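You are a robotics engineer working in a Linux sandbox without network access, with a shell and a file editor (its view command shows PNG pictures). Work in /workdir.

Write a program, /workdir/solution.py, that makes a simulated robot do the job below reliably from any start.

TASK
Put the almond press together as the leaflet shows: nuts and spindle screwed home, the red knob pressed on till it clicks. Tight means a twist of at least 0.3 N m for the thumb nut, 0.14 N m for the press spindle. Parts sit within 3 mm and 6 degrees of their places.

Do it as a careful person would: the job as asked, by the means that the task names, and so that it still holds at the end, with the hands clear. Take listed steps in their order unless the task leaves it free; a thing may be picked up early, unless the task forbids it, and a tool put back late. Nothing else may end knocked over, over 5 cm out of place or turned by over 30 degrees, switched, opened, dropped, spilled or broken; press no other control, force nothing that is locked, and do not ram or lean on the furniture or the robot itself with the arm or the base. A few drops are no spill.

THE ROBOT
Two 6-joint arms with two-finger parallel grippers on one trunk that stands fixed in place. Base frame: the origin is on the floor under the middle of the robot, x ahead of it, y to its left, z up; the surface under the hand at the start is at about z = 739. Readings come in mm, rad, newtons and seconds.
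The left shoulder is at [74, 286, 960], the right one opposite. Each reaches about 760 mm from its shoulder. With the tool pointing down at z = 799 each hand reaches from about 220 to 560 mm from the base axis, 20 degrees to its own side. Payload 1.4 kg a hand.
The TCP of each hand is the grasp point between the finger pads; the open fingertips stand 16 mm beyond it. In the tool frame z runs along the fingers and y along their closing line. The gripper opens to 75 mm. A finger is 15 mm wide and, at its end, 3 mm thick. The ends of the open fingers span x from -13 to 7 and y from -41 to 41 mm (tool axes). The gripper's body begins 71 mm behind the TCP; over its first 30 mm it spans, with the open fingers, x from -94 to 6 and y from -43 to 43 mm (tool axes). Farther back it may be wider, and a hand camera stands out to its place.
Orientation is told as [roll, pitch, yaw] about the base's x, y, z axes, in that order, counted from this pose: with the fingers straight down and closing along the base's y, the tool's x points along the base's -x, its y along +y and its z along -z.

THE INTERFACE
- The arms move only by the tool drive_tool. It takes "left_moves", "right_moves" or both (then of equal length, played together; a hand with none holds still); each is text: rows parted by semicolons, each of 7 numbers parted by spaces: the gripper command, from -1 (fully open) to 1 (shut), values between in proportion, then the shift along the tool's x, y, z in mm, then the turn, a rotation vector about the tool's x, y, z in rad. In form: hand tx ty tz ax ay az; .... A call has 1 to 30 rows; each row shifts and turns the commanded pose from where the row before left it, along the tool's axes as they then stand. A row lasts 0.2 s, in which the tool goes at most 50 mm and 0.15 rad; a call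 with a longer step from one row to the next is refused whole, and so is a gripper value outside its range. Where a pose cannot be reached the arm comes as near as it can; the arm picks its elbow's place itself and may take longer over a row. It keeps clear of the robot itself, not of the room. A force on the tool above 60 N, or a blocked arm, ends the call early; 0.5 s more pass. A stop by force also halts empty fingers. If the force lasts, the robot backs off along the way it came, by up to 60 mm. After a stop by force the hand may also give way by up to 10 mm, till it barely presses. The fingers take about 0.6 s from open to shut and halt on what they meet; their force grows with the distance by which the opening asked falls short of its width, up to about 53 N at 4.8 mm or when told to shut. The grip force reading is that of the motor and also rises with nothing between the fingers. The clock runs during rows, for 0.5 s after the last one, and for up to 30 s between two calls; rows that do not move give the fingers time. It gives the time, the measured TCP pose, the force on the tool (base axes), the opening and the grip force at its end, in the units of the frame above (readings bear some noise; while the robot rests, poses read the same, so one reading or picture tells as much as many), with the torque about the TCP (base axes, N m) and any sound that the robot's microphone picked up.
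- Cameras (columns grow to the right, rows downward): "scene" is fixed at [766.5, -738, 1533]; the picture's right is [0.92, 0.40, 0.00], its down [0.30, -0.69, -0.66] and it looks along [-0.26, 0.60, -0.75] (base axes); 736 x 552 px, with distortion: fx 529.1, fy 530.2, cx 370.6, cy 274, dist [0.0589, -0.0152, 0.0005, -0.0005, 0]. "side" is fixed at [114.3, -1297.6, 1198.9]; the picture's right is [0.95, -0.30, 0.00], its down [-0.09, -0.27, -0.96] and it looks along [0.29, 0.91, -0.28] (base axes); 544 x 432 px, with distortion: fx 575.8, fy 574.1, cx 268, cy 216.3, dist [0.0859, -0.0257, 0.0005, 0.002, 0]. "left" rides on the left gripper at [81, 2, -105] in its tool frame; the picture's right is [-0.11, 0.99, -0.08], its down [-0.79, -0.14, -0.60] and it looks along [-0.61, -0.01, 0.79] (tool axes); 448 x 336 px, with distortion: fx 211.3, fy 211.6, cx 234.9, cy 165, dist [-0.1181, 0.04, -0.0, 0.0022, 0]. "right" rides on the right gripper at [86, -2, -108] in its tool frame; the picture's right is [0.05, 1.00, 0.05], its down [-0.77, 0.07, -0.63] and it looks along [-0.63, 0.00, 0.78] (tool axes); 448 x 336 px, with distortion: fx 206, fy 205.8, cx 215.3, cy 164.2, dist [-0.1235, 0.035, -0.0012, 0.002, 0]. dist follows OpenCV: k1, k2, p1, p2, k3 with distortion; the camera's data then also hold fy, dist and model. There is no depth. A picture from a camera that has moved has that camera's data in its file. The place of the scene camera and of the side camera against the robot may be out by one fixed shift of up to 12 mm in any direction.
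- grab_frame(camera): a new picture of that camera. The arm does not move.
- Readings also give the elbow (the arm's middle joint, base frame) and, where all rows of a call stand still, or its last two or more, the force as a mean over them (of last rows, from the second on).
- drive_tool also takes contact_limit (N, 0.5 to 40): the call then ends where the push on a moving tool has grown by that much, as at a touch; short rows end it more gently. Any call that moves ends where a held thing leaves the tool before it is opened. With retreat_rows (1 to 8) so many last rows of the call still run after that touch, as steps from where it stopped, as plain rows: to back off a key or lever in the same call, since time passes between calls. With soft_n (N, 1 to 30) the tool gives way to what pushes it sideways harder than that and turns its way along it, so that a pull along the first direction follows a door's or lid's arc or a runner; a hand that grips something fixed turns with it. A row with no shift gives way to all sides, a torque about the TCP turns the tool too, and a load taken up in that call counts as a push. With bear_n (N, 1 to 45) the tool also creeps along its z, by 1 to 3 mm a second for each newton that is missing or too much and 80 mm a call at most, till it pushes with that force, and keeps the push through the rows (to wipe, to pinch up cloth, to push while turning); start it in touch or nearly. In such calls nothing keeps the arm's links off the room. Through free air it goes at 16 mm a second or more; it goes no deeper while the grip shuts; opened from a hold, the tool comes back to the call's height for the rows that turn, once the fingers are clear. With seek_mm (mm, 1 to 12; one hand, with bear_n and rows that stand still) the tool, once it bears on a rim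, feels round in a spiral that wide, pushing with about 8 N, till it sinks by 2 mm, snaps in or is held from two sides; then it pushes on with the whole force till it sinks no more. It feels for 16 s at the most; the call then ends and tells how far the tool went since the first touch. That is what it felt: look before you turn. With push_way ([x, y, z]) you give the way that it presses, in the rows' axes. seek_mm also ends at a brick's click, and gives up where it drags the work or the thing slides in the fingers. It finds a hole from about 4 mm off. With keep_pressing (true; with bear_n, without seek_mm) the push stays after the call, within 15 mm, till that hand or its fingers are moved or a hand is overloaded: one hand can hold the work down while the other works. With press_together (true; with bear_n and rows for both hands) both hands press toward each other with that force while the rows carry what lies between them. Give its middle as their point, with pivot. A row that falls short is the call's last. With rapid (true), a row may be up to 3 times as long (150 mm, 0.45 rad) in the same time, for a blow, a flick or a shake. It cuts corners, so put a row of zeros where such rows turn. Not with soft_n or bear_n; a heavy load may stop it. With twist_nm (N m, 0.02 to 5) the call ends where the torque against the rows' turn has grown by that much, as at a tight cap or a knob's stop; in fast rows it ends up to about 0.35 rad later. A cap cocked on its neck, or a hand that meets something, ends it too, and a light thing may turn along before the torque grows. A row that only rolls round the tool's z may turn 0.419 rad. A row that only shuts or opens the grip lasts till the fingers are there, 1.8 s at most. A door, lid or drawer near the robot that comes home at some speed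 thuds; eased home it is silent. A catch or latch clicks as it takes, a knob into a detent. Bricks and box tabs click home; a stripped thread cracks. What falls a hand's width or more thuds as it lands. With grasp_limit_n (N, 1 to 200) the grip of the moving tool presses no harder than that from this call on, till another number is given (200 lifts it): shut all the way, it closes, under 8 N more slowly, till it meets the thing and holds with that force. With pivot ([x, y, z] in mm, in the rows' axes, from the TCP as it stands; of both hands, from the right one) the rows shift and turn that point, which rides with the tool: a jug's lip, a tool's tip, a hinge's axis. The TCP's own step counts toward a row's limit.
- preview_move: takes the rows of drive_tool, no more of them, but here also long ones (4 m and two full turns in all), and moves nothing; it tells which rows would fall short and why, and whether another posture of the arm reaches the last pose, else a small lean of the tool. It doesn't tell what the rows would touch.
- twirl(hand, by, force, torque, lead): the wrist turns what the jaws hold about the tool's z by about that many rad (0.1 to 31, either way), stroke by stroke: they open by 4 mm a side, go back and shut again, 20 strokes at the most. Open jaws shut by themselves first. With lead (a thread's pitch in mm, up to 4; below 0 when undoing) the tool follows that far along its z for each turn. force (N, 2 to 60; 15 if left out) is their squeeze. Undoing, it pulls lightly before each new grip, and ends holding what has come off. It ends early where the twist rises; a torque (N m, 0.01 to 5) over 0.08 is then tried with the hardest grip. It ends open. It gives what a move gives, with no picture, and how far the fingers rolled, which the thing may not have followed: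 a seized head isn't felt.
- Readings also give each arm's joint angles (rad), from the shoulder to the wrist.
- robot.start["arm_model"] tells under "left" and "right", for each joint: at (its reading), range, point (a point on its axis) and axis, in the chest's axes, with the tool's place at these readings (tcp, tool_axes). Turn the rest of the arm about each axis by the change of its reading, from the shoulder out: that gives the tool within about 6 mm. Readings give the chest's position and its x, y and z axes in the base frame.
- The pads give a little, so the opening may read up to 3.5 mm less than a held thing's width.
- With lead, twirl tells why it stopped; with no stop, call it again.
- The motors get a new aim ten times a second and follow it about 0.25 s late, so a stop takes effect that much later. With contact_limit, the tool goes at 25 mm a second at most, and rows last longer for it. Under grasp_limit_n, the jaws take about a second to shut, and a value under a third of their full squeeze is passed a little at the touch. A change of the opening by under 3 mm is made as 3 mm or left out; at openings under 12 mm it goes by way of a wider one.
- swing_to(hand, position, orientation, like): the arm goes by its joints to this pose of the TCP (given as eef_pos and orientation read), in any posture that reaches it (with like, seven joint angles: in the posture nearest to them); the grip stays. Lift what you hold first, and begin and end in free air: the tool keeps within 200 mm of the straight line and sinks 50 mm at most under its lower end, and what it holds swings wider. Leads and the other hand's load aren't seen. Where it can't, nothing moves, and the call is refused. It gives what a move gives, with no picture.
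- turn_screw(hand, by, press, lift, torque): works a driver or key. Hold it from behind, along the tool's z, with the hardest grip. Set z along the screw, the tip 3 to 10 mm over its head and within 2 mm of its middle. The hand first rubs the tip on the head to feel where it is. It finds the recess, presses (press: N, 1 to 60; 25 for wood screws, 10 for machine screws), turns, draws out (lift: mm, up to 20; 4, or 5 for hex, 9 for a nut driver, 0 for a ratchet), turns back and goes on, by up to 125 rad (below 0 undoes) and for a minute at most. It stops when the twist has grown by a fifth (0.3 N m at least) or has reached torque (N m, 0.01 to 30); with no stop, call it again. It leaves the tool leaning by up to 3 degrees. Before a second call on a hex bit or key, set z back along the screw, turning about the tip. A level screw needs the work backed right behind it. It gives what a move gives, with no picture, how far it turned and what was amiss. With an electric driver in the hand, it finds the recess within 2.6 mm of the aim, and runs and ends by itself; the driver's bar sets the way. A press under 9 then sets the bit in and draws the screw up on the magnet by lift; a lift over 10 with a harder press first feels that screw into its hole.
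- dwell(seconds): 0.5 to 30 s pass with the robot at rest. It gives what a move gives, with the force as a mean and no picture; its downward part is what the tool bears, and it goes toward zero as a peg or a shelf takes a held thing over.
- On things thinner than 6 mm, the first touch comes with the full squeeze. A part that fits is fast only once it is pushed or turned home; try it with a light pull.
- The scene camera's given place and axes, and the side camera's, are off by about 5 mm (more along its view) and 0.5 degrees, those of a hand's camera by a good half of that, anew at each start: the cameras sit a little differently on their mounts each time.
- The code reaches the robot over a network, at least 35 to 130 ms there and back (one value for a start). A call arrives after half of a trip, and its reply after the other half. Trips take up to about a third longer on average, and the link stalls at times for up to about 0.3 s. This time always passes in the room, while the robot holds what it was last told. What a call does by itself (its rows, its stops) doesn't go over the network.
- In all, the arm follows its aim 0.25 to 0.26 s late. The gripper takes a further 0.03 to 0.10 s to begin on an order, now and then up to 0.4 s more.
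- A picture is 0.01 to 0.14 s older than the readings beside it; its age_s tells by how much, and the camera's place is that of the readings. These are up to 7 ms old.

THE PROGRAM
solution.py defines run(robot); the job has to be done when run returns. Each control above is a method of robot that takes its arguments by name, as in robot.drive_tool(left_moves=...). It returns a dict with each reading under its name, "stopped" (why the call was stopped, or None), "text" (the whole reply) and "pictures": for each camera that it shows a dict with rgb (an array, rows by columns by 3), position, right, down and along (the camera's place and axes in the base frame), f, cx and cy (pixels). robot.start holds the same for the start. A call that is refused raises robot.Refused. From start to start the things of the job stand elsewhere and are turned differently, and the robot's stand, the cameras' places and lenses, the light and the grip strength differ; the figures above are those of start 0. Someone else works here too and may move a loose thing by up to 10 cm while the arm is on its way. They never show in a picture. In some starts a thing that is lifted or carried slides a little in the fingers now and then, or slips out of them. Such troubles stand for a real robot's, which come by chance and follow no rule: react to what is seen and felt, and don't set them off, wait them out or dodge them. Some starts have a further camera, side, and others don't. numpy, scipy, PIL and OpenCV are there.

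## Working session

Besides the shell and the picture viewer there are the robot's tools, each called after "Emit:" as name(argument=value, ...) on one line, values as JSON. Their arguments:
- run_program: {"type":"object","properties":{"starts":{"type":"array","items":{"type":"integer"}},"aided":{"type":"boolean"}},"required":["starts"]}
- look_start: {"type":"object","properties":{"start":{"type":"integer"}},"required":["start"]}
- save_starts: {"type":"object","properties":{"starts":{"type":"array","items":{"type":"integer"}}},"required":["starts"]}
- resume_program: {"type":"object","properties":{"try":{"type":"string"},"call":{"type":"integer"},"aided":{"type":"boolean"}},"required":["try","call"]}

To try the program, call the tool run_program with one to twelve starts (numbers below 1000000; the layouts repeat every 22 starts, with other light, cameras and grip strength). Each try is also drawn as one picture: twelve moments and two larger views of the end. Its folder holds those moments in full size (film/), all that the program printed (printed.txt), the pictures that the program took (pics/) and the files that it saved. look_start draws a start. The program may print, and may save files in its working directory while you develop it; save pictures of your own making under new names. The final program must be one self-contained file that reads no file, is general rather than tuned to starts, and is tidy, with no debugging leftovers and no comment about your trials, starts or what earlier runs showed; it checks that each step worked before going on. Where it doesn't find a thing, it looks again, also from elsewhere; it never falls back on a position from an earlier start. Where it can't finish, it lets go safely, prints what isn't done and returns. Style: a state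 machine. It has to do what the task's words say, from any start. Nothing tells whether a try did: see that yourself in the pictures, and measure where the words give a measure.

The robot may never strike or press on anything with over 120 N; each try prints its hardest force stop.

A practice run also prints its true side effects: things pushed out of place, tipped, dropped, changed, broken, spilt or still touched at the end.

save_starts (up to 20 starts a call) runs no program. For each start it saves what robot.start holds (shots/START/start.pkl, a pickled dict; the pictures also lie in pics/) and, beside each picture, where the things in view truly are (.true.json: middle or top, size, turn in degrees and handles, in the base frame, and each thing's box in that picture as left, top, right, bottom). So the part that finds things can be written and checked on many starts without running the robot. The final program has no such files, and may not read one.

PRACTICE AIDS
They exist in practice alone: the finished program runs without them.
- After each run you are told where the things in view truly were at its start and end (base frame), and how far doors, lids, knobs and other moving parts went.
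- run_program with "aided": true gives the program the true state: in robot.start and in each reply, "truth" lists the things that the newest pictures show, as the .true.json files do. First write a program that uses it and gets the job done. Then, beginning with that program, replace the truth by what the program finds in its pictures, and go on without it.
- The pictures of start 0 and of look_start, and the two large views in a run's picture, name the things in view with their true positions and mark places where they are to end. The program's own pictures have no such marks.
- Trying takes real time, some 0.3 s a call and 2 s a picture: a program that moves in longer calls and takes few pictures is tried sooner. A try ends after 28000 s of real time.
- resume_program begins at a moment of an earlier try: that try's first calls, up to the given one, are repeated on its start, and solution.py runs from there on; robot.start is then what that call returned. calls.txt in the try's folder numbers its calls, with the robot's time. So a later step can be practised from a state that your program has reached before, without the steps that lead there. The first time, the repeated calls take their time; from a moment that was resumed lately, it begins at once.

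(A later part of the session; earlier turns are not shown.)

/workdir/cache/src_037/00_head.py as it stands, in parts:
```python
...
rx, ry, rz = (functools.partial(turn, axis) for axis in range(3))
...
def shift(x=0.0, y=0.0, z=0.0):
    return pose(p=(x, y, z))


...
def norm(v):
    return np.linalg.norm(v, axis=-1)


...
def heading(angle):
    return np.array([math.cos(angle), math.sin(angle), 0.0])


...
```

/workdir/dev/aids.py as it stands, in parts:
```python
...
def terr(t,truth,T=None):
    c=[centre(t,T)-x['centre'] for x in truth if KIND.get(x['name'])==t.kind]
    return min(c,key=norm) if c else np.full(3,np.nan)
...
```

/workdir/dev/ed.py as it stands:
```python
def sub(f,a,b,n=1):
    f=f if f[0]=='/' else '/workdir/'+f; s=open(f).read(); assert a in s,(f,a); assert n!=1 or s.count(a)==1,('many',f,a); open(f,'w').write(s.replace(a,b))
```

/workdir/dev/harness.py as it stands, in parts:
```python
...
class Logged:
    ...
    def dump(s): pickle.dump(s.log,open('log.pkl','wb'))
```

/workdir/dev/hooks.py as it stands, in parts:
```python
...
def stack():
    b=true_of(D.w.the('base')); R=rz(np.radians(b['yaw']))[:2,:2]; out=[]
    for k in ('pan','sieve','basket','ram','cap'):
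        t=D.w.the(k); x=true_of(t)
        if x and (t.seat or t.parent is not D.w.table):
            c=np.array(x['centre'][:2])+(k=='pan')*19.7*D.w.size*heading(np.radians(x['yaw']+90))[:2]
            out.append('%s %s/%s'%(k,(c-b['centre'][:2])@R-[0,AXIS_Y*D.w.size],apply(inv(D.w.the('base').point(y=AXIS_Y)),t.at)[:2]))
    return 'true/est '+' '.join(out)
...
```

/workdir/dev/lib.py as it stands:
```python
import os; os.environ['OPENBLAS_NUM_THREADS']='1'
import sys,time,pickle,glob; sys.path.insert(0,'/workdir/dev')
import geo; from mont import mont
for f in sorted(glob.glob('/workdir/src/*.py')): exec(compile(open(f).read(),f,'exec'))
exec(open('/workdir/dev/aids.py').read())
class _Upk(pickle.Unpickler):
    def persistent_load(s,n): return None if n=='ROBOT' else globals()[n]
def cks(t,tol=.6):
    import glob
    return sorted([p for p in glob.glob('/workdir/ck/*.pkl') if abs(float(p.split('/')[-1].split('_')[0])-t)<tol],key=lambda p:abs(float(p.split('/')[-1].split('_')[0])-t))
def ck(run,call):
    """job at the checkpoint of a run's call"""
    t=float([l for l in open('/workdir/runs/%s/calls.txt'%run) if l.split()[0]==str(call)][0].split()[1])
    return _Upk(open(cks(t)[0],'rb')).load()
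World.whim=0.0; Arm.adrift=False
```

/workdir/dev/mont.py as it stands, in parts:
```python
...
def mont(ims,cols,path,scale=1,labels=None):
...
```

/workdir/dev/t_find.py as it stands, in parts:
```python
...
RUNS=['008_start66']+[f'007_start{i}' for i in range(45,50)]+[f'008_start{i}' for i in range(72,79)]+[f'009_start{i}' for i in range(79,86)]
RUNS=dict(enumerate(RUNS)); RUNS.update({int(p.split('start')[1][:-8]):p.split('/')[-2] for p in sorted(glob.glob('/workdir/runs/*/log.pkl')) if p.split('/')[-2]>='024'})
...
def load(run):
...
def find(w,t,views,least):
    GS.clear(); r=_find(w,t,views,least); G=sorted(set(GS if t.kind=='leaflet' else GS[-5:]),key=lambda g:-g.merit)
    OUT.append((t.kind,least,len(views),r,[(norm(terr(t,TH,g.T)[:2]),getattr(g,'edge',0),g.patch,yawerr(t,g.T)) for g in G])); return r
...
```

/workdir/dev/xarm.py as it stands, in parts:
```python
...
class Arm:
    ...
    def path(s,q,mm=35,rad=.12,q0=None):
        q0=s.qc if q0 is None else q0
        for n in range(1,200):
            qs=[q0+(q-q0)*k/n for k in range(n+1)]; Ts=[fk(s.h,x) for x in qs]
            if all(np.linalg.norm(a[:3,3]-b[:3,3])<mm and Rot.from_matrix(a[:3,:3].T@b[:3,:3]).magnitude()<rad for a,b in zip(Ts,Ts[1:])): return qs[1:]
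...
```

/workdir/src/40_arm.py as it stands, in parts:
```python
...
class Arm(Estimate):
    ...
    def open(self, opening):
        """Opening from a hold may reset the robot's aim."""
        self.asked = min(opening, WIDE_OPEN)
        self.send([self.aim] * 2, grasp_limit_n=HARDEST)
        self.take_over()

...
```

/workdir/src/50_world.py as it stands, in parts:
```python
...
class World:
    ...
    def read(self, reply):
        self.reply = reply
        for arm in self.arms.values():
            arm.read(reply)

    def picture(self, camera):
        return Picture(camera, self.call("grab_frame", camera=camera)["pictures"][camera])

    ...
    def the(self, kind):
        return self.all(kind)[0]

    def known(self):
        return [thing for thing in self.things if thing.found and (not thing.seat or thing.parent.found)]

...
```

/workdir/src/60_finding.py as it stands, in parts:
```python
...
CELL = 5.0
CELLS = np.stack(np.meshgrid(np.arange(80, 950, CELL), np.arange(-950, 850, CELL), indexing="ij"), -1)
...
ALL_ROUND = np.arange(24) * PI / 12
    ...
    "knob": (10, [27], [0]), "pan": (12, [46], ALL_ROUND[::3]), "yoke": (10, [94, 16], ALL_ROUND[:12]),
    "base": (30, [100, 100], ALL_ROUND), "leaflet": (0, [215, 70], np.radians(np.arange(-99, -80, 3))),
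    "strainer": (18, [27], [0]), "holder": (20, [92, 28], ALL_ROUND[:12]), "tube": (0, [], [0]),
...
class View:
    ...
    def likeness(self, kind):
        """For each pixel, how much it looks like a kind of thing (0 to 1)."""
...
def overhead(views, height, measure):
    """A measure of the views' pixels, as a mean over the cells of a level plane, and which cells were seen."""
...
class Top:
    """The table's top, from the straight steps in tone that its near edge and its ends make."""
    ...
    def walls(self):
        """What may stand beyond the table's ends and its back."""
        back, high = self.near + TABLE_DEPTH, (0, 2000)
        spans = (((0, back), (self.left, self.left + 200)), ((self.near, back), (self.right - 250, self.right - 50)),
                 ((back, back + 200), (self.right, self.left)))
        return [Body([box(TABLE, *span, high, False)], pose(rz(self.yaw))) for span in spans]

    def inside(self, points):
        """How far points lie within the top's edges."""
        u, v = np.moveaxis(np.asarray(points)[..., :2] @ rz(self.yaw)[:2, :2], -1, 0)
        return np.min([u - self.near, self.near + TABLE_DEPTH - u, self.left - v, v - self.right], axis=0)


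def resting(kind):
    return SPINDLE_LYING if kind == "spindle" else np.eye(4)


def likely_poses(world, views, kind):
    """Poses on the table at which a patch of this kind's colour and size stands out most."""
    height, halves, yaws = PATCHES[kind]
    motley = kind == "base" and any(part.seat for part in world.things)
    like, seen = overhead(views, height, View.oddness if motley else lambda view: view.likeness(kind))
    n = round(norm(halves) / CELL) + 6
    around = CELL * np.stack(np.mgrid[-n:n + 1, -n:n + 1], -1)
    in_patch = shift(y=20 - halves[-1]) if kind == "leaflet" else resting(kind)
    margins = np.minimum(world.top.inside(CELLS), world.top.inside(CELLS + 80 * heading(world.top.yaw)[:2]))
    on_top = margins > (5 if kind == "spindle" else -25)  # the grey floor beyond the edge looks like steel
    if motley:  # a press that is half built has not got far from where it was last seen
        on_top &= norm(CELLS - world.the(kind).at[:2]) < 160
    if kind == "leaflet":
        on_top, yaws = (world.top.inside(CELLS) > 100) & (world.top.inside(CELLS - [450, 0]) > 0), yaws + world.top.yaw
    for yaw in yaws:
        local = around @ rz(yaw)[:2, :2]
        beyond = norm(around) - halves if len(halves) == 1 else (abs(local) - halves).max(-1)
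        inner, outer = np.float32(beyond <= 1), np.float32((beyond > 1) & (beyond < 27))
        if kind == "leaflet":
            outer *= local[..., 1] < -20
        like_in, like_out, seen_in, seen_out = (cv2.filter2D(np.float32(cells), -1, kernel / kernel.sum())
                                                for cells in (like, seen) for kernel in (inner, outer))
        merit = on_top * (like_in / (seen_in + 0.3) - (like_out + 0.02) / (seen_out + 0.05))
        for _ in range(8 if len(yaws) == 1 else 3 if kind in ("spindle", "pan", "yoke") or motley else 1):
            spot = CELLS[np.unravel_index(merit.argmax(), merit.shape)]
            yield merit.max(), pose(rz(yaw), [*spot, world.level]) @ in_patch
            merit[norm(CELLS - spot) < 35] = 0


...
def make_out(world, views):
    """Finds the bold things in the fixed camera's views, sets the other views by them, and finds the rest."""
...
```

View /workdir/v/a.png

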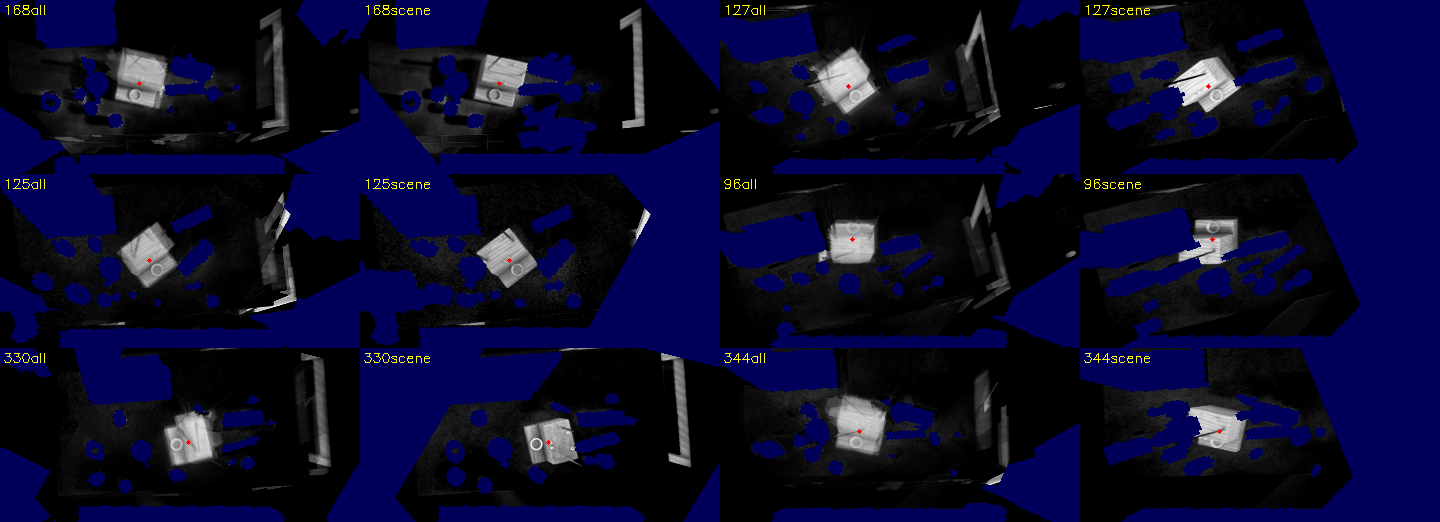

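```bash
cd /workdir; cat > /tmp/t.py <<'E'
import sys; A=sys.argv[1:]; sys.argv=sys.argv[:1]
exec(open('/workdir/dev/t_find.py').read())
ims=[];names=[]
_lp=likely_poses
def likely_poses(w,views,kind):
    L=list(_lp(w,views,kind))
    if kind=='base':
        like,seen=overhead(views,30,lambda v:v.likeness('base'))
        im=np.dstack([like*255]*3).astype(np.uint8); im[~seen]=(0,0,90)
        for p,T in L:
            c=((T[:2,3]-CELLS[0,0])/CELL).astype(int); cv2.circle(im,(int(c[1]),int(c[0])),1,(255,0,0),-1)
        ims.append(im[::-1,::-1].copy()); names.append('%s %.2f'%(i,max(p for p,T in L)))
        print(i,[ (t.kind,terr(t,TH).round()) for t in w.known() if norm(terr(t,TH))>25], np.round([p for p,T in L],2))
    return L
for i in A:
    w,V,TH=load(RUNS[int(i)]); make_out(w,V)
mont(ims,3,'/workdir/v/a.png',1.3,names)
E
python3 /tmp/t.py 168 127
```

```text
168 [] [0.19 0.19 0.16 0.14 0.14 0.18 0.19 0.19 0.16 0.14 0.14 0.18 0.19 0.19 0.16 0.14 0.14 0.18 0.19 0.19 0.16 0.14 0.14 0.18]
168 [] [0.19 0.19 0.18 0.15 0.14 0.17 0.19 0.19 0.18 0.15 0.14 0.17 0.19 0.19 0.18 0.15 0.14 0.17 0.19 0.19 0.18 0.15 0.14 0.17]
168 [('spindle', array([184., 228.,  -3.]))] [0.14 0.13 0.13 0.12 0.13 0.15 0.14 0.13 0.13 0.12 0.13 0.15 0.14 0.13 0.13 0.12 0.13 0.15 0.14 0.13 0.13 0.12 0.13 0.15]
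127 [] [0.18 0.2  0.21 0.19 0.17 0.19 0.18 0.2  0.21 0.19 0.17 0.19 0.18 0.2  0.21 0.19 0.17 0.19 0.18 0.2  0.21 0.19 0.17 0.19]
127 [] [0.18 0.18 0.18 0.18 0.19 0.18 0.18 0.18 0.18 0.18 0.19 0.18 0.18 0.18 0.18 0.18 0.19 0.18 0.18 0.18 0.18 0.18 0.19 0.18]
127 [] [0.18 0.18 0.18 0.17 0.17 0.16 0.18 0.18 0.18 0.17 0.17 0.16 0.18 0.18 0.18 0.17 0.17 0.16 0.18 0.18 0.18 0.17 0.17 0.16]
```

View /workdir/v/a.png

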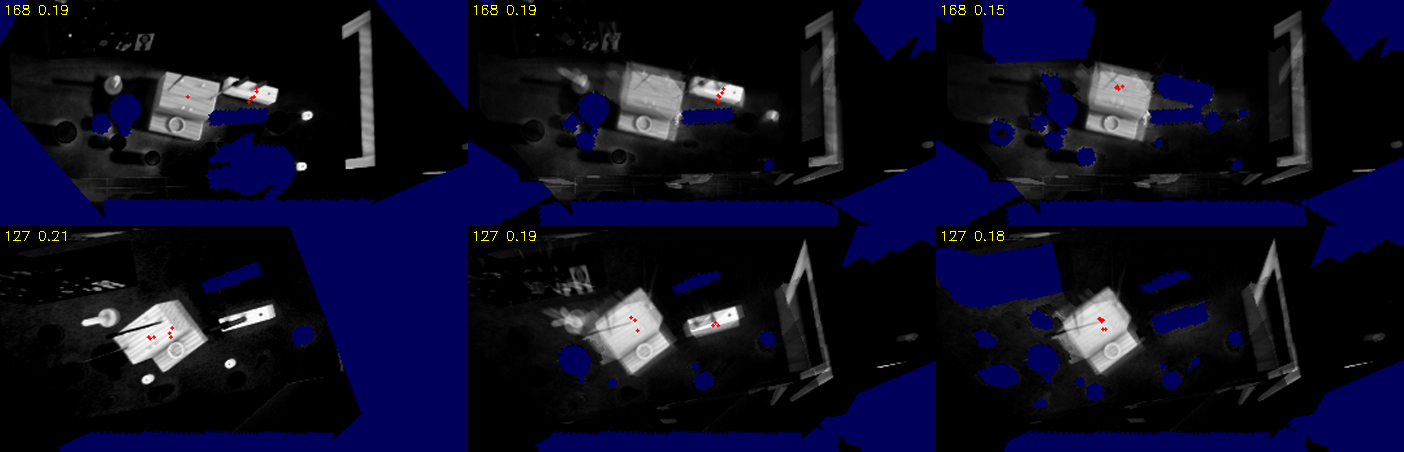

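```bash
cd /workdir; cat > dev/both.sh <<'E'
#!/bin/bash
("$@" 168 341 342 343 344 345 116 124 118 119 114 91 94 95 96 104 107 160 330 331 332 333 334 0 1 2 3 4 5 6 7 8 > /tmp/a.txt 2>&1 &  "$@" 346 347 348 349 350 351 125 127 122 110 112 115 117 126 166 335 336 337 338 339 340 9 10 11 12 13 14 15 16 17 18 19 > /tmp/b.txt 2>&1; wait); cat /tmp/a.txt /tmp/b.txt
E
mkdir -p /tmp/maps; cat > /tmp/t.py <<'E'
import sys; A=sys.argv[1:]; sys.argv=sys.argv[:1]
exec(open('/workdir/dev/t_find.py').read())
for i in A:
    w,V,TH=load(RUNS[int(i)]); V=[v for v in V if v.picture.camera!='side']; S=[v for v in V if v.picture.camera=='scene']
    w.top=Top(V); w.walls=w.top.walls()
    for k in ('knob','pan','yoke'): find(w,w.the(k),S,0.42)
    M={(n,h):overhead(vs,h,lambda v:v.likeness('base')) for n,vs in (('all',V),('scene',S)) for h in (30,40,50)}
    margins = np.minimum(w.top.inside(CELLS), w.top.inside(CELLS + 80 * heading(w.top.yaw)[:2]))
    pickle.dump((M,margins>-25,[t for t in TH if t['name']=='press base'][0]),open(f'/tmp/maps/{i}.pkl','wb'))
E
time dev/both.sh python3 /tmp/t.py
cat > /tmp/u.py <<'E'
exec(open('/workdir/dev/lib.py').read())
D={f.split('/')[-1][:-4]:pickle.load(open(f,'rb')) for f in glob.glob('/tmp/maps/*.pkl')}
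for nm in ('scene','all'):
 for h in (30,40,50):
  for half in (100,115,130,145):
    E=[];P=[]
    for i,(M,on,t) in D.items():
        like,seen=M[nm,h]; halves=[half,half]; n = round(norm(halves) / CELL) + 6
        around = CELL * np.stack(np.mgrid[-n:n + 1, -n:n + 1], -1); yaw=np.radians(round(t['yaw']/15)*15)
        local = around @ rz(yaw)[:2, :2]; beyond=(abs(local) - halves).max(-1)
        inner, outer = np.float32(beyond <= 1), np.float32((beyond > 1) & (beyond < 27))
        li, lo, si, so = (cv2.filter2D(np.float32(c), -1, k / k.sum()) for c in (like, seen) for k in (inner, outer))
        m = on * (li / (si + 0.3) - (lo + 0.02) / (so + 0.05)); spot = CELLS[np.unravel_index(m.argmax(), m.shape)]
        E.append((spot-t['centre'][:2])@rz(yaw)[:2,:2]); P.append(m.max())
    E=np.array(E); med=np.median(E,0); d=np.sort(norm(E-med))
    print(nm,h,half,'bias',med.round(),'d50 %.0f d90 %.0f worst'%(np.median(d),np.percentile(d,90)),d[-4:].round(),'patch min %.2f med %.2f'%(min(P),np.median(P)))
E
python3 /tmp/u.py
```

```text
scene 30 100 bias [4. 6.] d50 14 d90 44 worst [ 77.  92. 112. 259.] patch min 0.18 med 0.31
scene 30 115 bias [-3. 12.] d50 13 d90 28 worst [ 34.  34.  45. 122.] patch min 0.16 med 0.35
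scene 30 130 bias [-9. 12.] d50 20 d90 34 worst [43. 43. 46. 60.] patch min 0.13 med 0.33
scene 30 145 bias [-16.  14.] d50 31 d90 56 worst [64. 67. 71. 81.] patch min 0.12 med 0.28
scene 40 100 bias [5. 8.] d50 19 d90 40 worst [ 44.  81.  97. 252.] patch min 0.18 med 0.31
scene 40 115 bias [-0. 14.] d50 13 d90 24 worst [ 31.  32.  32. 113.] patch min 0.16 med 0.35
scene 40 130 bias [-8. 12.] d50 19 d90 36 worst [40. 41. 43. 48.] patch min 0.13 med 0.33
scene 40 145 bias [-9. 16.] d50 32 d90 54 worst [59. 59. 67. 81.] patch min 0.12 med 0.27
scene 50 100 bias [ 6. 10.] d50 22 d90 39 worst [55. 55. 70. 87.] patch min 0.18 med 0.32
scene 50 115 bias [ 1. 15.] d50 16 d90 26 worst [32. 36. 40. 97.] patch min 0.16 med 0.36
scene 50 130 bias [-5. 11.] d50 18 d90 39 worst [44. 45. 47. 47.] patch min 0.13 med 0.32
scene 50 145 bias [-6. 16.] d50 32 d90 53 worst [60. 66. 69. 79.] patch min 0.12 med 0.27
all 30 100 bias [-1.  6.] d50 12 d90 39 worst [268. 269. 277. 278.] patch min 0.12 med 0.25
all 30 115 bias [-5. 12.] d50 13 d90 20 worst [23. 24. 26. 30.] patch min 0.13 med 0.31
all 30 130 bias [-9. 17.] d50 17 d90 30 worst [30. 32. 34. 37.] patch min 0.13 med 0.31
all 30 145 bias [-16.  17.] d50 20 d90 38 worst [50. 55. 58. 59.] patch min 0.14 med 0.28
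all 40 100 bias [1. 9.] d50 10 d90 26 worst [ 36.  38.  41. 277.] patch min 0.13 med 0.26
all 40 115 bias [-4.  9.] d50 12 d90 18 worst [20. 21. 26. 30.] patch min 0.15 med 0.32
all 40 130 bias [-7. 15.] d50 17 d90 29 worst [30. 31. 32. 33.] patch min 0.15 med 0.31
all 40 145 bias [-14.  15.] d50 21 d90 38 worst [49. 51. 52. 61.] patch min 0.16 med 0.27
all 50 100 bias [-1. 12.] d50 11 d90 23 worst [32. 34. 34. 41.] patch min 0.16 med 0.27
all 50 115 bias [-3.  7.] d50 12 d90 24 worst [28. 29. 32. 33.] patch min 0.16 med 0.32
all 50 130 bias [-3. 13.] d50 19 d90 31 worst [32. 34. 34. 38.] patch min 0.16 med 0.31
all 50 145 bias [-9.  7.] d50 28 d90 39 worst [43. 44. 45. 53.] patch min 0.16 med 0.27
real	2m5.421s
user	4m1.571s
sys	0m1.091s
```

```bash
cd /workdir; python3 - <<'E'
import sys; sys.path.insert(0,'dev')
from ed import sub
sub('src/60_finding.py','"base": (30, [100, 100], ALL_ROUND)','"base": (45, [118, 118], ALL_ROUND)')
sub('src/60_finding.py','''    in_patch = shift(y=20 - halves[-1]) if kind == "leaflet" else resting(kind)
''','''    in_patch = shift(y={"leaflet": -50, "base": -10}.get(kind, 0)) @ resting(kind)
''')
sub('src/60_finding.py','''3 if kind in ("spindle", "pan", "yoke") or motley else 1)''','''1 if kind in ("leaflet", "holder") else 3)''')
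E
cat dev/t_refind.py; python3 dev/t_refind.py 2>&1 | tail -20
```

```text
import sys,glob,time; sys.path.insert(0,'/workdir/dev')
exec(open('/workdir/dev/lib.py').read())
class U(pickle.Unpickler):
    def persistent_load(s,n): return None if n=='ROBOT' else globals()[n]
V='-v' in sys.argv
for f in sorted(x for a in sys.argv[1:] if a!='-v' for x in glob.glob(a)):
    w,views,T=U(open(f,'rb')).load(); base=w.the('base'); t0=time.time()
    e=lambda X:(gap(T,X)*[1,1,1,57,57,57])[[0,1,5]].round(0)
    L=sorted(likely_poses(w,views,'base'),key=lambda p:abs(e(p[1])[2]))
    seen=[]; _imp=Guess.improve
    def imp(s,*a):
        a0=s.T; r=_imp(s,*a); seen.append((a0,s.T,s.merit,len(a[0]))); return r
    Guess.improve=imp; ok=find(w,base,views,0.3); Guess.improve=_imp
    b=max(seen[-5:],key=lambda s:s[2])
    print(f[9:],len(views),ok,'patch',[(round(float(p),2),e(X)) for p,X in L[:2]],'max %.2f'%max(p for p,_ in L),'best',e(b[1]),'%.2f'%b[2],'n',len(seen),'%.0fs'%(time.time()-t0))
    if V:
        base.put(w.table,T,np.zeros(6)); base.found=True
        cv2.imwrite('/workdir/v/a.png',np.hstack([cv2.resize(np.uint8(np.clip(v.picture.rgb-12,0,255)),(600,450)) for v in views])[...,::-1])
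```

```bash
cd /workdir; nohup dev/both.sh python3 dev/t_find.py > /tmp/find_all.txt 2>&1 &
cat src/70_gripping.py
```

```text
# ---------------------------------------------------------------- choosing grips

# How each part is held: the height of the fingertips on it, its width there, the room to leave beside each
# finger, the squeeze (N), its weight (N), and into how many like positions it can be turned.
Hold = collections.namedtuple("Hold", "tip width room squeeze weight turns")
HOLDS = {
    "cup": Hold(25, 51, 9, 25, 0.3, 36),
    "strainer": Hold(14, 54.6, 9, 30, 0.2, 36),
    "pan": Hold(7, 3, 9, HARDEST, 0.8, 1),
    "sieve": Hold(6.5, 9, 9, HARDEST, 0.4, 36),
    "basket": Hold(38, 3, 9, HARDEST, 0.6, 36),
    "ram": Hold(48, 22.8, 8, HARDEST, 0.4, 36),
    "cap": Hold(2.5, 31.2, 8, HARDEST, 0.1, 36),
    "tube": Hold(56, 19, 9, HARDEST, 0.4, 36),
    "yoke": Hold(2.5, 30.6, 8, HARDEST, 1.0, 2),
    "nut": Hold(4, 28, 8, HARDEST, 0.2, 36),
    "spindle": Hold(57, 26.2, 8, HARDEST, 0.5, 36),
    "knob": Hold(3, 54.6, 9, HARDEST, 0.2, 36)}
# What lies too far off for that is fetched by the flats of its head, or aslant by the near side of its rim.
FAR_HOLDS = {
    "spindle": Hold(6.5, 14, 14, HARDEST, 0.5, 1),
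    "strainer": Hold(14.5, 6, 10.5, HARDEST, 0.2, 36),
    "cup": Hold(25, 6, 10.5, HARDEST, 0.3, 36),
    "basket": Hold(46, 6, 10.5, HARDEST, 0.6, 36),
    "pan": Hold(12, 6, 10.5, HARDEST, 0.8, 1)}
RIM_RADII = {"strainer": 25.6, "cup": 23.3, "basket": 36.3, "pan": 47.0}
BITE = np.array([0.5, 0.0, 9.0])  # the middle of the pads' ends, in tool axes
TILTS = np.radians([-25, -12, 0, 10, 20, 28, 35, 41, 46, 50, 55, 62, 70])

Plan = collections.namedtuple("Plan", "cost arm grip")


def gape(hold):
    return min(hold.width + 2 * hold.room, WIDE_OPEN)


def hold_for(thing, grip):
    """In the usual hold the jaws close square to the thing's axis."""
    return (HOLDS if abs(grip[2, 1]) < 0.1 else FAR_HOLDS)[thing.kind]


def slanted(grip, angle):
    """A grip that is rocked about the pads' ends, which raises one jaw above the other."""
    return grip @ pose(rx(angle), BITE) @ pose(p=-BITE)


def headroom(thing):
    """How far above its grip the hand comes in and lifts off."""
    return 60.0 if thing.kind == "tube" else 35.0 + (thing.seat.depth if thing.seat else 0)


def spins(count):
    return pose(rz(np.arange(count) * 2 * PI / count))


def grip_pose(tip, toward, tilt):
    """The tool's pose with the pads over the point `tip`, and their lowest corner level with it."""
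    R = hand_axes(toward, tilt)
    return pose(R, tip + UP * (5.7 * math.cos(tilt) + 8 * abs(math.sin(tilt))) - R @ BITE)


def grips(thing):
    """Tool poses in a thing's frame that hold it, and the turns of the thing that leave them as good."""
    size, hold = thing.scale.value[0], HOLDS[thing.kind]
    if thing.kind == "spindle" and lean(thing.T) > 1:
        level = thing.T[:3, :3].T @ rz(bearing(thing.T[:3, 2]))
        axes = [level @ hand_axes(toward, tilt) for toward in (0, PI) for tilt in np.radians(np.arange(-32, 47, 6))]
        round_head = [pose(R, -R @ (BITE - 2 * UP)) for R in axes]
        tip, across = size * FAR_HOLDS["spindle"].tip * UP, (-1.75, -PI / 2, -1.4, 1.4, PI / 2, 1.75)
        on_its_flats = [pose(level) @ grip_pose(tip - 1.5 * heading(toward), toward, tilt)
                        for toward in across for tilt in np.radians([35, 42, 48, 52, 55])]
        return shift(z=size * 62.5) @ np.array(round_head + on_its_flats), spins(1)
    radius, angles = RIM_RADII.get(thing.kind, 0), [PI / 2]
    if thing.kind == "pan":  # between its ribs, and away from its spout
        angles = [a + b for a in (0, PI / 2, PI) for b in (-0.35, -0.17, 0, 0.17, 0.35)]
    on_wall = [(radius * heading(angle), angle + s * PI / 2, s) for angle in angles for s in (-1, 1)]
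    places = on_wall if thing.kind in ("pan", "basket", "yoke") else [(np.zeros(3), 0, 0)]
    poses = [grip_pose(size * (spot + hold.tip * UP), toward, tilt) for spot, toward, _ in places for tilt in TILTS]
    if radius:
        poses += [slanted(grip_pose(size * (spot + FAR_HOLDS[thing.kind].tip * UP), toward, 0), -s * slant)
                  for spot, toward, s in on_wall for slant in (0.45, 0.6, 0.7, 0.8)]
    return np.array(poses), spins(hold.turns if hold.turns > 2 else 1)


def effort(space, poses, rise, opening):
    """How awkward it is to come straight down on each of some tool poses from `rise` mm above; inf if it can't be."""
    arm, shape = space.arm, poses.shape[:-2]
    poses = poses.reshape(-1, 4, 4)
    q = arm.solve(np.array([shift(z=share * rise) @ poses for share in (0, 0.4, 1)]))
    cost, able = np.full(len(poses), np.inf), np.flatnonzero(roomy(arm, q).all(0))
    if len(able):
        q = q[:, able]
        middles, radii = arm.balls(q.reshape(-1, 6), np.tile(np.broadcast_to(opening, shape).ravel()[able], 3))
        radii = radii + np.minimum(0.06 * norm(middles[0] - poses[able[0], :3, 3]) - 1.5, 4)
        gaps = space.gaps(middles, radii, table=False).reshape(3, -1).min(0)
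        floor = (middles[:len(able), :, 2] - radii)[:, radii > 9].min(-1) - space.level
        slant = np.arccos(-poses[able, 2, 2].clip(-1, 1))
        strain = (0.5 * q[0, :, 4] ** 2 + 0.15 * q[0, :, 5] ** 2 + np.maximum(1 - q[..., 2].min(0), 0) ** 2 * 3
                  + (slant - 0.15) ** 2 + 2 / (1 + np.maximum(gaps, 0) / 2)
                  + arm.world.whim * arm.world.rng.random(len(able)))
        cost[able] = np.where((gaps > -0.5) & (floor > 0), strain, np.inf)
    return cost.reshape(shape)


class Grips:
    """The ways to hold a thing, and the effort of taking it so with either arm where it now lies."""

    def __init__(self, world, thing, without=()):
        self.thing, self.arms, self.without = thing, list(world.arms.values()), [thing, *without]
        poses, self.turns = grips(thing)
        hand = np.vstack([HAND_BALLS, *(arm.camera_ball() for arm in self.arms)])
        self.poses = np.array([T for T in poses
                               if (thing.body(np.eye(4)).distance(apply(T, hand[:, :3])) > hand[:, 3] + 4).all()])
        holds = [hold_for(thing, T) for T in self.poses]
        self.gapes = np.array([gape(hold) for hold in holds])
        self.usual = np.array([hold is HOLDS[thing.kind] for hold in holds])
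        self.taking = self.efforts(thing.T @ self.turns, headroom(thing)) + 4 * ~self.usual

    def efforts(self, places, rise, extra=(), narrower=0.0):
        """By arm, by pose of the thing and by grip."""
        spaces = [Space(arm, but=self.without, extra=extra, alone=True) for arm in self.arms]
        tools = places[..., None, :, :] @ self.poses
        return np.array([effort(space, tools, rise, self.gapes - narrower) for space in spaces])

    def fitting(self, seat):
        """The effort of taking the thing into a seat, by arm and by grip."""
        places = seat.pose() @ spins(HOLDS[self.thing.kind].turns)
        steep = (places[:, None] @ self.poses)[..., 2, 2] < -0.45
        return np.where(steep & self.usual, self.efforts(places, seat.depth + 14, narrower=6), np.inf).min(1)

    def plan(self, later=0.0):
        """The easiest way to take the thing, counting the efforts that follow. None if there is none."""
        costs = self.taking.min(1) + later
        arm, grip = np.unravel_index(costs.argmin(), costs.shape)
        if costs.min() < np.inf:
            return Plan(costs.min(), self.arms[arm], self.turns[self.taking[arm, :, grip].argmin()] @ self.poses[grip])
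        return None


def hindrance(world, thing):
    """The loose part that most keeps the hands from a thing, or None."""
    loose = [other for other in world.known() if other.kind in HOLDS and not other.seat and other is not thing]
    plan = Grips(world, thing, without=loose).plan()
    if not plan:
        return None
    (middles,), radii = plan.arm.balls(plan.arm.solve(thing.T @ plan.grip)[None], gape(hold_for(thing, plan.grip)))
    gaps = {other: (other.body().distance(middles) - radii).min() for other in loose}
    return min((other for other in loose if gaps[other] < 10), key=gaps.get, default=None)


def handiest(arm, targets, rise):
    """Of some poses for the held thing, the one that the arm takes it to most easily."""
    efforts = effort(Space(arm, alone=True), targets @ inv(arm.held.value), rise, arm.opening + 8)
    if efforts.min() == np.inf:
        raise Trouble(f"the {arm.held.kind} cannot be set down as it is held")
    return efforts.argmin()
```

```bash
cd /workdir; cat src/75_handling.py
```

```text
# ---------------------------------------------------------------- picking up and setting down

# The pan is loose between its pins. This is how far each part of its stack moves before the pan goes along.
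PAN_PLAY = {"pan": 0.0, "sieve": 0.8, "basket": 2.0, "ram": 2.8, "cap": 3.3}


class Seat:
    """Where a part belongs: a place on its host, and how deep it goes in or over from the top."""

    def __init__(self, world, kind, host, place, depth):
        self.base, self.host = world.the("base"), world.the(host)
        self.kind, self.place, self.nominal_depth = kind, place, depth

    @property
    def depth(self):
        return self.nominal_depth * self.host.scale.value[0]

    def pose(self, height=0.0):
        return pose(self.base.T[:3, :3], self.host.point(*self.place)[:3, 3] + height * UP)

    def nearest(self, thing):
        """Of the like poses that a part can have here, the one nearest to its own."""
        return min(self.pose() @ spins(HOLDS[self.kind].turns), key=lambda T: norm(gap(T, thing.T)[3:]))

    def take(self, thing):
        """Notes that a part has been left here, and may have sunk the rest of its way."""
        T = self.nearest(thing)
        x, y, height = thing.at - T[:3, 3]
        thing.seat = self
        thing.put(self.base, shift(x / 2, y / 2, np.clip(height / 3, 0, 5)) @ T,
                  flat(1.2 + math.hypot(x, y) / 3, 0.03, np.clip(height / 3, 1.5, 5), 0.025))

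    def holds(self, thing):
        """Whether a part sits right. One that has sunk into a deep seat is centred by it, whatever it seems."""
        miss = gap(self.nearest(thing), thing.T)
        return norm(miss[:2]) < min(self.depth, 8) and miss[2] < 3 and norm(miss[3:5]) < 0.09 and abs(miss[5]) < 0.09

    def off_axis(self, thing):
        """The level way from the spindle's axis to a part."""
        return (thing.at - self.base.point(y=AXIS_Y)[:3, 3]) * [1, 1, 0]


def grasp(arm, T, rise, width, squeeze):
    """Comes straight down on a tool pose and shuts the jaws on something of about this width."""
    above = shift(z=rise) @ T
    arm.follow(arm.line(above, 40.0), settle=3)
    arm.move(T, speed=30.0, within=1.5)
    arm.shut(squeeze)
    if not max(width - 5.5, 0.4) < arm.opening < width + 5.5:
        raise Trouble(f"the jaws shut to {arm.opening:.1f} mm, not to {width:.0f}")


def pick(plan, thing):
    """Takes a thing up after a close look. False, with nothing touched, if the plan no longer suits."""
    arm, hold, rise = plan.arm, hold_for(thing, plan.grip), headroom(thing)
    world, planned = arm.world, thing.T @ plan.grip
    arm.asked = WIDE_OPEN
    travel(arm, arm.solve(shift(z=rise) @ planned))
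    if not still_there(world, arm.side, thing):
        search(world, thing)
        return False
    T = thing.T @ plan.grip
    if norm(gap(planned, T) * [1, 1, 0.5, 0, 0, 60]) > 8 or np.isnan(arm.solve(np.array([T, shift(z=rise) @ T]))).any():
        return False
    arm.asked = gape(hold)
    grasp(arm, T, rise - 8, hold.width * world.size, hold.squeeze)
    # A rim that is pinched aslant rocks into line with the pads, as far as their opening tells.
    slant, slant_left = math.asin(plan.grip[2, 1]) * (thing.kind in RIM_RADII), max(arm.opening - 3, 0) / 9
    bite, ideal = pose(p=BITE), inv(slanted(plan.grip, slant - np.clip(slant, -slant_left, slant_left)))
    slid = gap(bite, inv(arm.T) @ T @ bite) * [1, 0, 1, 0, 1, 0]
    thing.put(arm, arm.T @ nudge(bite, slid) @ inv(bite) @ ideal, np.zeros(6))
    firm, pinched = [1.2, 0.4, 1.0, 0.012, 0.025, 0.02], [1.2, 0.8, 1, 0.05 + 0.2 * abs(slant), 0.04, 0.1]
    thing.loosen(thing.play(BITE, firm if hold.width > 8 else pinched))
    arm.held, arm.load, thing.seat = thing, hold.weight, None
    arm.follow(arm.line(shift(z=rise) @ T, 35.0))
    return True


def let_go(arm):
    """Opens the jaws round the held thing and draws the hand off upward."""
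    kind, arm.held, arm.load = arm.held.kind, None, 0.0
    arm.open(arm.opening + 2 * HOLDS[kind].room - 2)
    withdraw(arm, 60.0 if kind == "tube" else 35.0)


def back_off(arm):
    """Lifts the hand off whatever it is at, with the jaws opened unless they still hold a part."""
    if arm.held and (arm.slipped or arm.opening < 0.3):
        arm.held.put(arm.world.table, arm.held.T, np.zeros(6))
        arm.held, arm.load = None, 0.0
    arm.take_over()
    if not arm.held and arm.asked < 10:
        arm.open(arm.opening + 16)
    for _ in range(5):
        here, above = Space(arm).clearance(np.array([arm.q, arm.solve(shift(z=35) @ arm.T)]))
        if here < 12 and not above < min(here, 0) - 8:
            withdraw(arm, 35)


def withdraw(arm, rise):
    """Lifts the hand straight up, as far as the arm goes."""
    path = arm.solve(np.array([shift(z=share * rise) @ arm.T for share in eased(2 + int(rise / 8))]))
    path = path[~np.isnan(path[:, 0])]
    if len(path):
        arm.follow(path, touching=True)


def carry(arm, target):
    """Takes the held thing to a pose in free air, and sees how it sits in the jaws by now."""
    thing, world = arm.held, arm.world
    travel(arm, arm.through([target @ inv(thing.value)])[0])
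    picture = world.picture(arm.side)
    world.anchor(picture, but=[thing])
    world.track(picture, thing, [thing.play(BITE, k * np.array([1, 0.1, 1, 0.01, 0.03, 0.005])) for k in (0.5, 4)])


def set_down(arm, targets):
    """Sets the held thing on the table at one of some poses."""
    thing, world = arm.held, arm.world
    target = inv(world.table.T) @ targets[handiest(arm, targets, 30)]
    make_way(arm)
    carry(arm, shift(z=30) @ world.table.T @ target)
    target = world.table.T @ target
    arm.move(shift(z=6) @ target @ inv(thing.value), speed=30.0)
    arm.follow(arm.line(shift(z=-3) @ target @ inv(thing.value), 10.0), touching=True)
    thing.put(world.table, pose(target[:3, :3], [*thing.at[:2], target[2, 3]]), flat(1.2, 0.015))
    let_go(arm)
    if not still_there(world, arm.side, thing):
        search(world, thing)


class Fitting:
    """Brings the held part into its seat, watched by both hands' cameras and the fixed one."""

    def __init__(self, arm, seat):
        self.arm, self.world, self.thing, self.seat = arm, arm.world, arm.held, seat
        turns = spins(HOLDS[seat.kind].turns)
        self.turn = turns[handiest(arm, seat.pose() @ turns, seat.depth + 14)]
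        self.cameras = [arm.side, "scene"]

    def tool(self, height, aside=(0, 0)):
        """The tool pose that has the part so high above its seat."""
        return shift(*aside) @ self.seat.pose(height) @ self.turn @ inv(self.thing.value)

    def angles(self, height, aside):
        return self.arm.pinpoint(self.tool(height, aside), self.thing.value[:3, 3])

    def height(self):
        return self.thing.at[2] - self.seat.pose()[2, 3]

    def astray(self):
        return norm((self.thing.at - self.seat.pose()[:3, 3])[:2]) > 7

    def watch(self):
        parts = [thing for thing in self.world.known() if thing.seat or thing.kind == "base" or thing is self.thing]
        return measure(self.world, self.cameras, parts)[self.thing]

    def approach(self):
        arm, helper = self.arm, self.world.other(self.arm)
        carry(arm, self.seat.pose(self.seat.depth + 14) @ self.turn)
        if look_at(helper, self.thing.at, [self.thing, self.seat.host], unlike=arm.camera.T[:3, 3]):
            self.cameras.append(helper.side)
        self.watch()

    def line_up(self, aside):
        """Sets the wrist so that a dip of the shoulder alone leads the part into the seat's mouth."""
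        arm = self.arm
        for attempt in range(6):
            mouth = self.angles(self.seat.depth, aside)
            if attempt == 5 or norm((mouth - arm.q)[3:] * [250, 180, 80]) < 0.45:
                return mouth
            arm.turn_joints(np.concatenate([arm.q[:3], mouth[3:]]), 2, settle=4)

    def dip(self, aside, depth):
        """Dips the part so deep into the mouth. Where the shoulder's arc slants, the wrist soon has to help."""
        arm, mouth = self.arm, self.line_up(aside)
        goal, reach = arm.q, arm.reach(self.thing.at) - 20
        slants = self.thing.at[2] < SHOULDER[arm.side][2] - 0.2 * reach
        goal[1] = mouth[1] + (2.5 if slants else depth) / reach
        arm.turn_joints(goal, 2 + int(abs(goal[1] - arm.q[1]) * reach / 1.6), touching=True)
        if slants:
            arm.turn_joints(self.angles(self.seat.depth - depth, aside), 4, touching=True)

    def enter(self):
        """Pecks at the mouth, looking anew each time and trying ever further round it, till the part goes in."""
        arm, thing, depth = self.arm, self.thing, self.seat.depth
        for attempt in range(12):
            aside = 0.9 * math.sqrt(max(attempt - 1, 0)) * heading(2.4 * attempt)[:2]
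            if self.astray():
                withdraw(arm, max(depth + 14 - self.height(), 0))
                arm.move(self.tool(depth + 14, aside), speed=20.0, within=3.0)
            arm.move(self.tool(depth + 4.5, aside), speed=20.0, within=2.0)
            self.watch()
            if not self.astray():
                self.dip(aside, min(depth + 3, 8))
            if self.height() < max(depth - 4, 1.8) and not self.astray():
                return
            thing.loosen(thing.play(BITE, [0.5, 0.1, 0.5, 0.01, 0.02, 0.003]))
            withdraw(arm, 5)
        raise Trouble(f"the {thing.kind} does not go in")

    def lower(self):
        """Takes the part down to the bottom of its seat, with a small circling where it sticks."""
        arm = self.arm
        arm.follow(arm.line(self.tool(-3), 18.0), touching=True)
        for radius in (2, 3.5, 5):
            if self.height() < 2.5:
                return
            circle = [self.tool(max(self.height() - 8, -3), radius * heading(angle)[:2])
                      for angle in np.linspace(0, 2 * PI, 12)]
            arm.follow(arm.through([arm.T, *circle]), touching=True)
            arm.follow(arm.line(self.tool(-3), 18.0), touching=True)
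        if self.astray():
            raise Trouble(f"the {self.thing.kind} has gone down beside its seat")

    def shove(self, place):
        """Brings the part to a place just off the bottom of its seat, pushing along what it sits in."""
        aside, lead = (place - self.seat.pose()[:3, 3])[:2], np.zeros(2)
        for _ in range(5):
            self.arm.turn_joints(self.angles(1.5, aside + lead), 2, settle=3, touching=True)
            short = (place - self.thing.at)[:2]
            if norm(short) < 0.7:
                return
            lead = np.clip(lead + 0.8 * short, -7, 7)

    def centre(self):
        """Draws the pan under the spindle's axis by the held part, and then sets that part there too."""
        pan, thing = self.world.the("pan"), self.thing
        for attempt in range(3):
            for part in (part for part in map(self.world.the, PAN_PLAY) if part.seat):
                part.loosen(flat(1.5, 0.02))
            self.watch()
            axis, stray = self.seat.base.point(y=AXIS_Y)[:3, 3], self.seat.off_axis(pan)
            if norm(stray) < 1.4 or thing is pan or attempt == 2:
                break
            self.shove(axis - PAN_PLAY[thing.kind] * unit(stray))
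        if norm(self.seat.off_axis(thing)) > 0.8:
            self.shove(axis)

    def release(self):
        self.seat.take(self.thing)
        let_go(self.arm)


def watch_press(world, cameras, pushed=1.0):
    """Measures the press as it stands, which a hand may have pushed by about so many mm."""
    base = world.the("base")
    base.loosen(flat(pushed, 0.012 * pushed))
    return measure(world, cameras, [base, *(thing for thing in world.known() if thing.seat)])


def inspect(world, thing, cameras):
    """Measures a part at its seat, and again from new places unless it plainly sits right. False if it isn't there."""
    if cameras and watch_press(world, cameras)[thing] >= 0.5 and thing.seat.holds(thing):
        return True
    near, far = sorted(world.arms.values(), key=lambda arm: arm.reach(thing.at))
    make_way(near)
    look_at(near, thing.at, [thing])
    look_at(far, thing.at, [thing], unlike=near.camera.T[:3, 3])
    thing.loosen(flat(2.0, 0.05, 2.5, 0.05))
    return watch_press(world, [near.side, far.side, "scene"])[thing] >= 0.3
```

```bash
cd /workdir; pgrep -af t_find; cat /tmp/a.txt /tmp/b.txt | wc -l; grep -n '"base": (4\|in_patch =\|for _ in range(8' src/60_finding.py
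```

```text
11645 /bin/bash dev/both.sh python3 dev/t_find.py
11650 /bin/bash dev/both.sh python3 dev/t_find.py
23
14:    "base": (45, [118, 118], ALL_ROUND), "leaflet": (0, [215, 70], np.radians(np.arange(-99, -80, 3))),
137:    in_patch = shift(y={"leaflet": -50, "base": -10}.get(kind, 0)) @ resting(kind)
153:        for _ in range(8 if len(yaws) == 1 else 1 if kind in ("leaflet", "holder") else 3):
```

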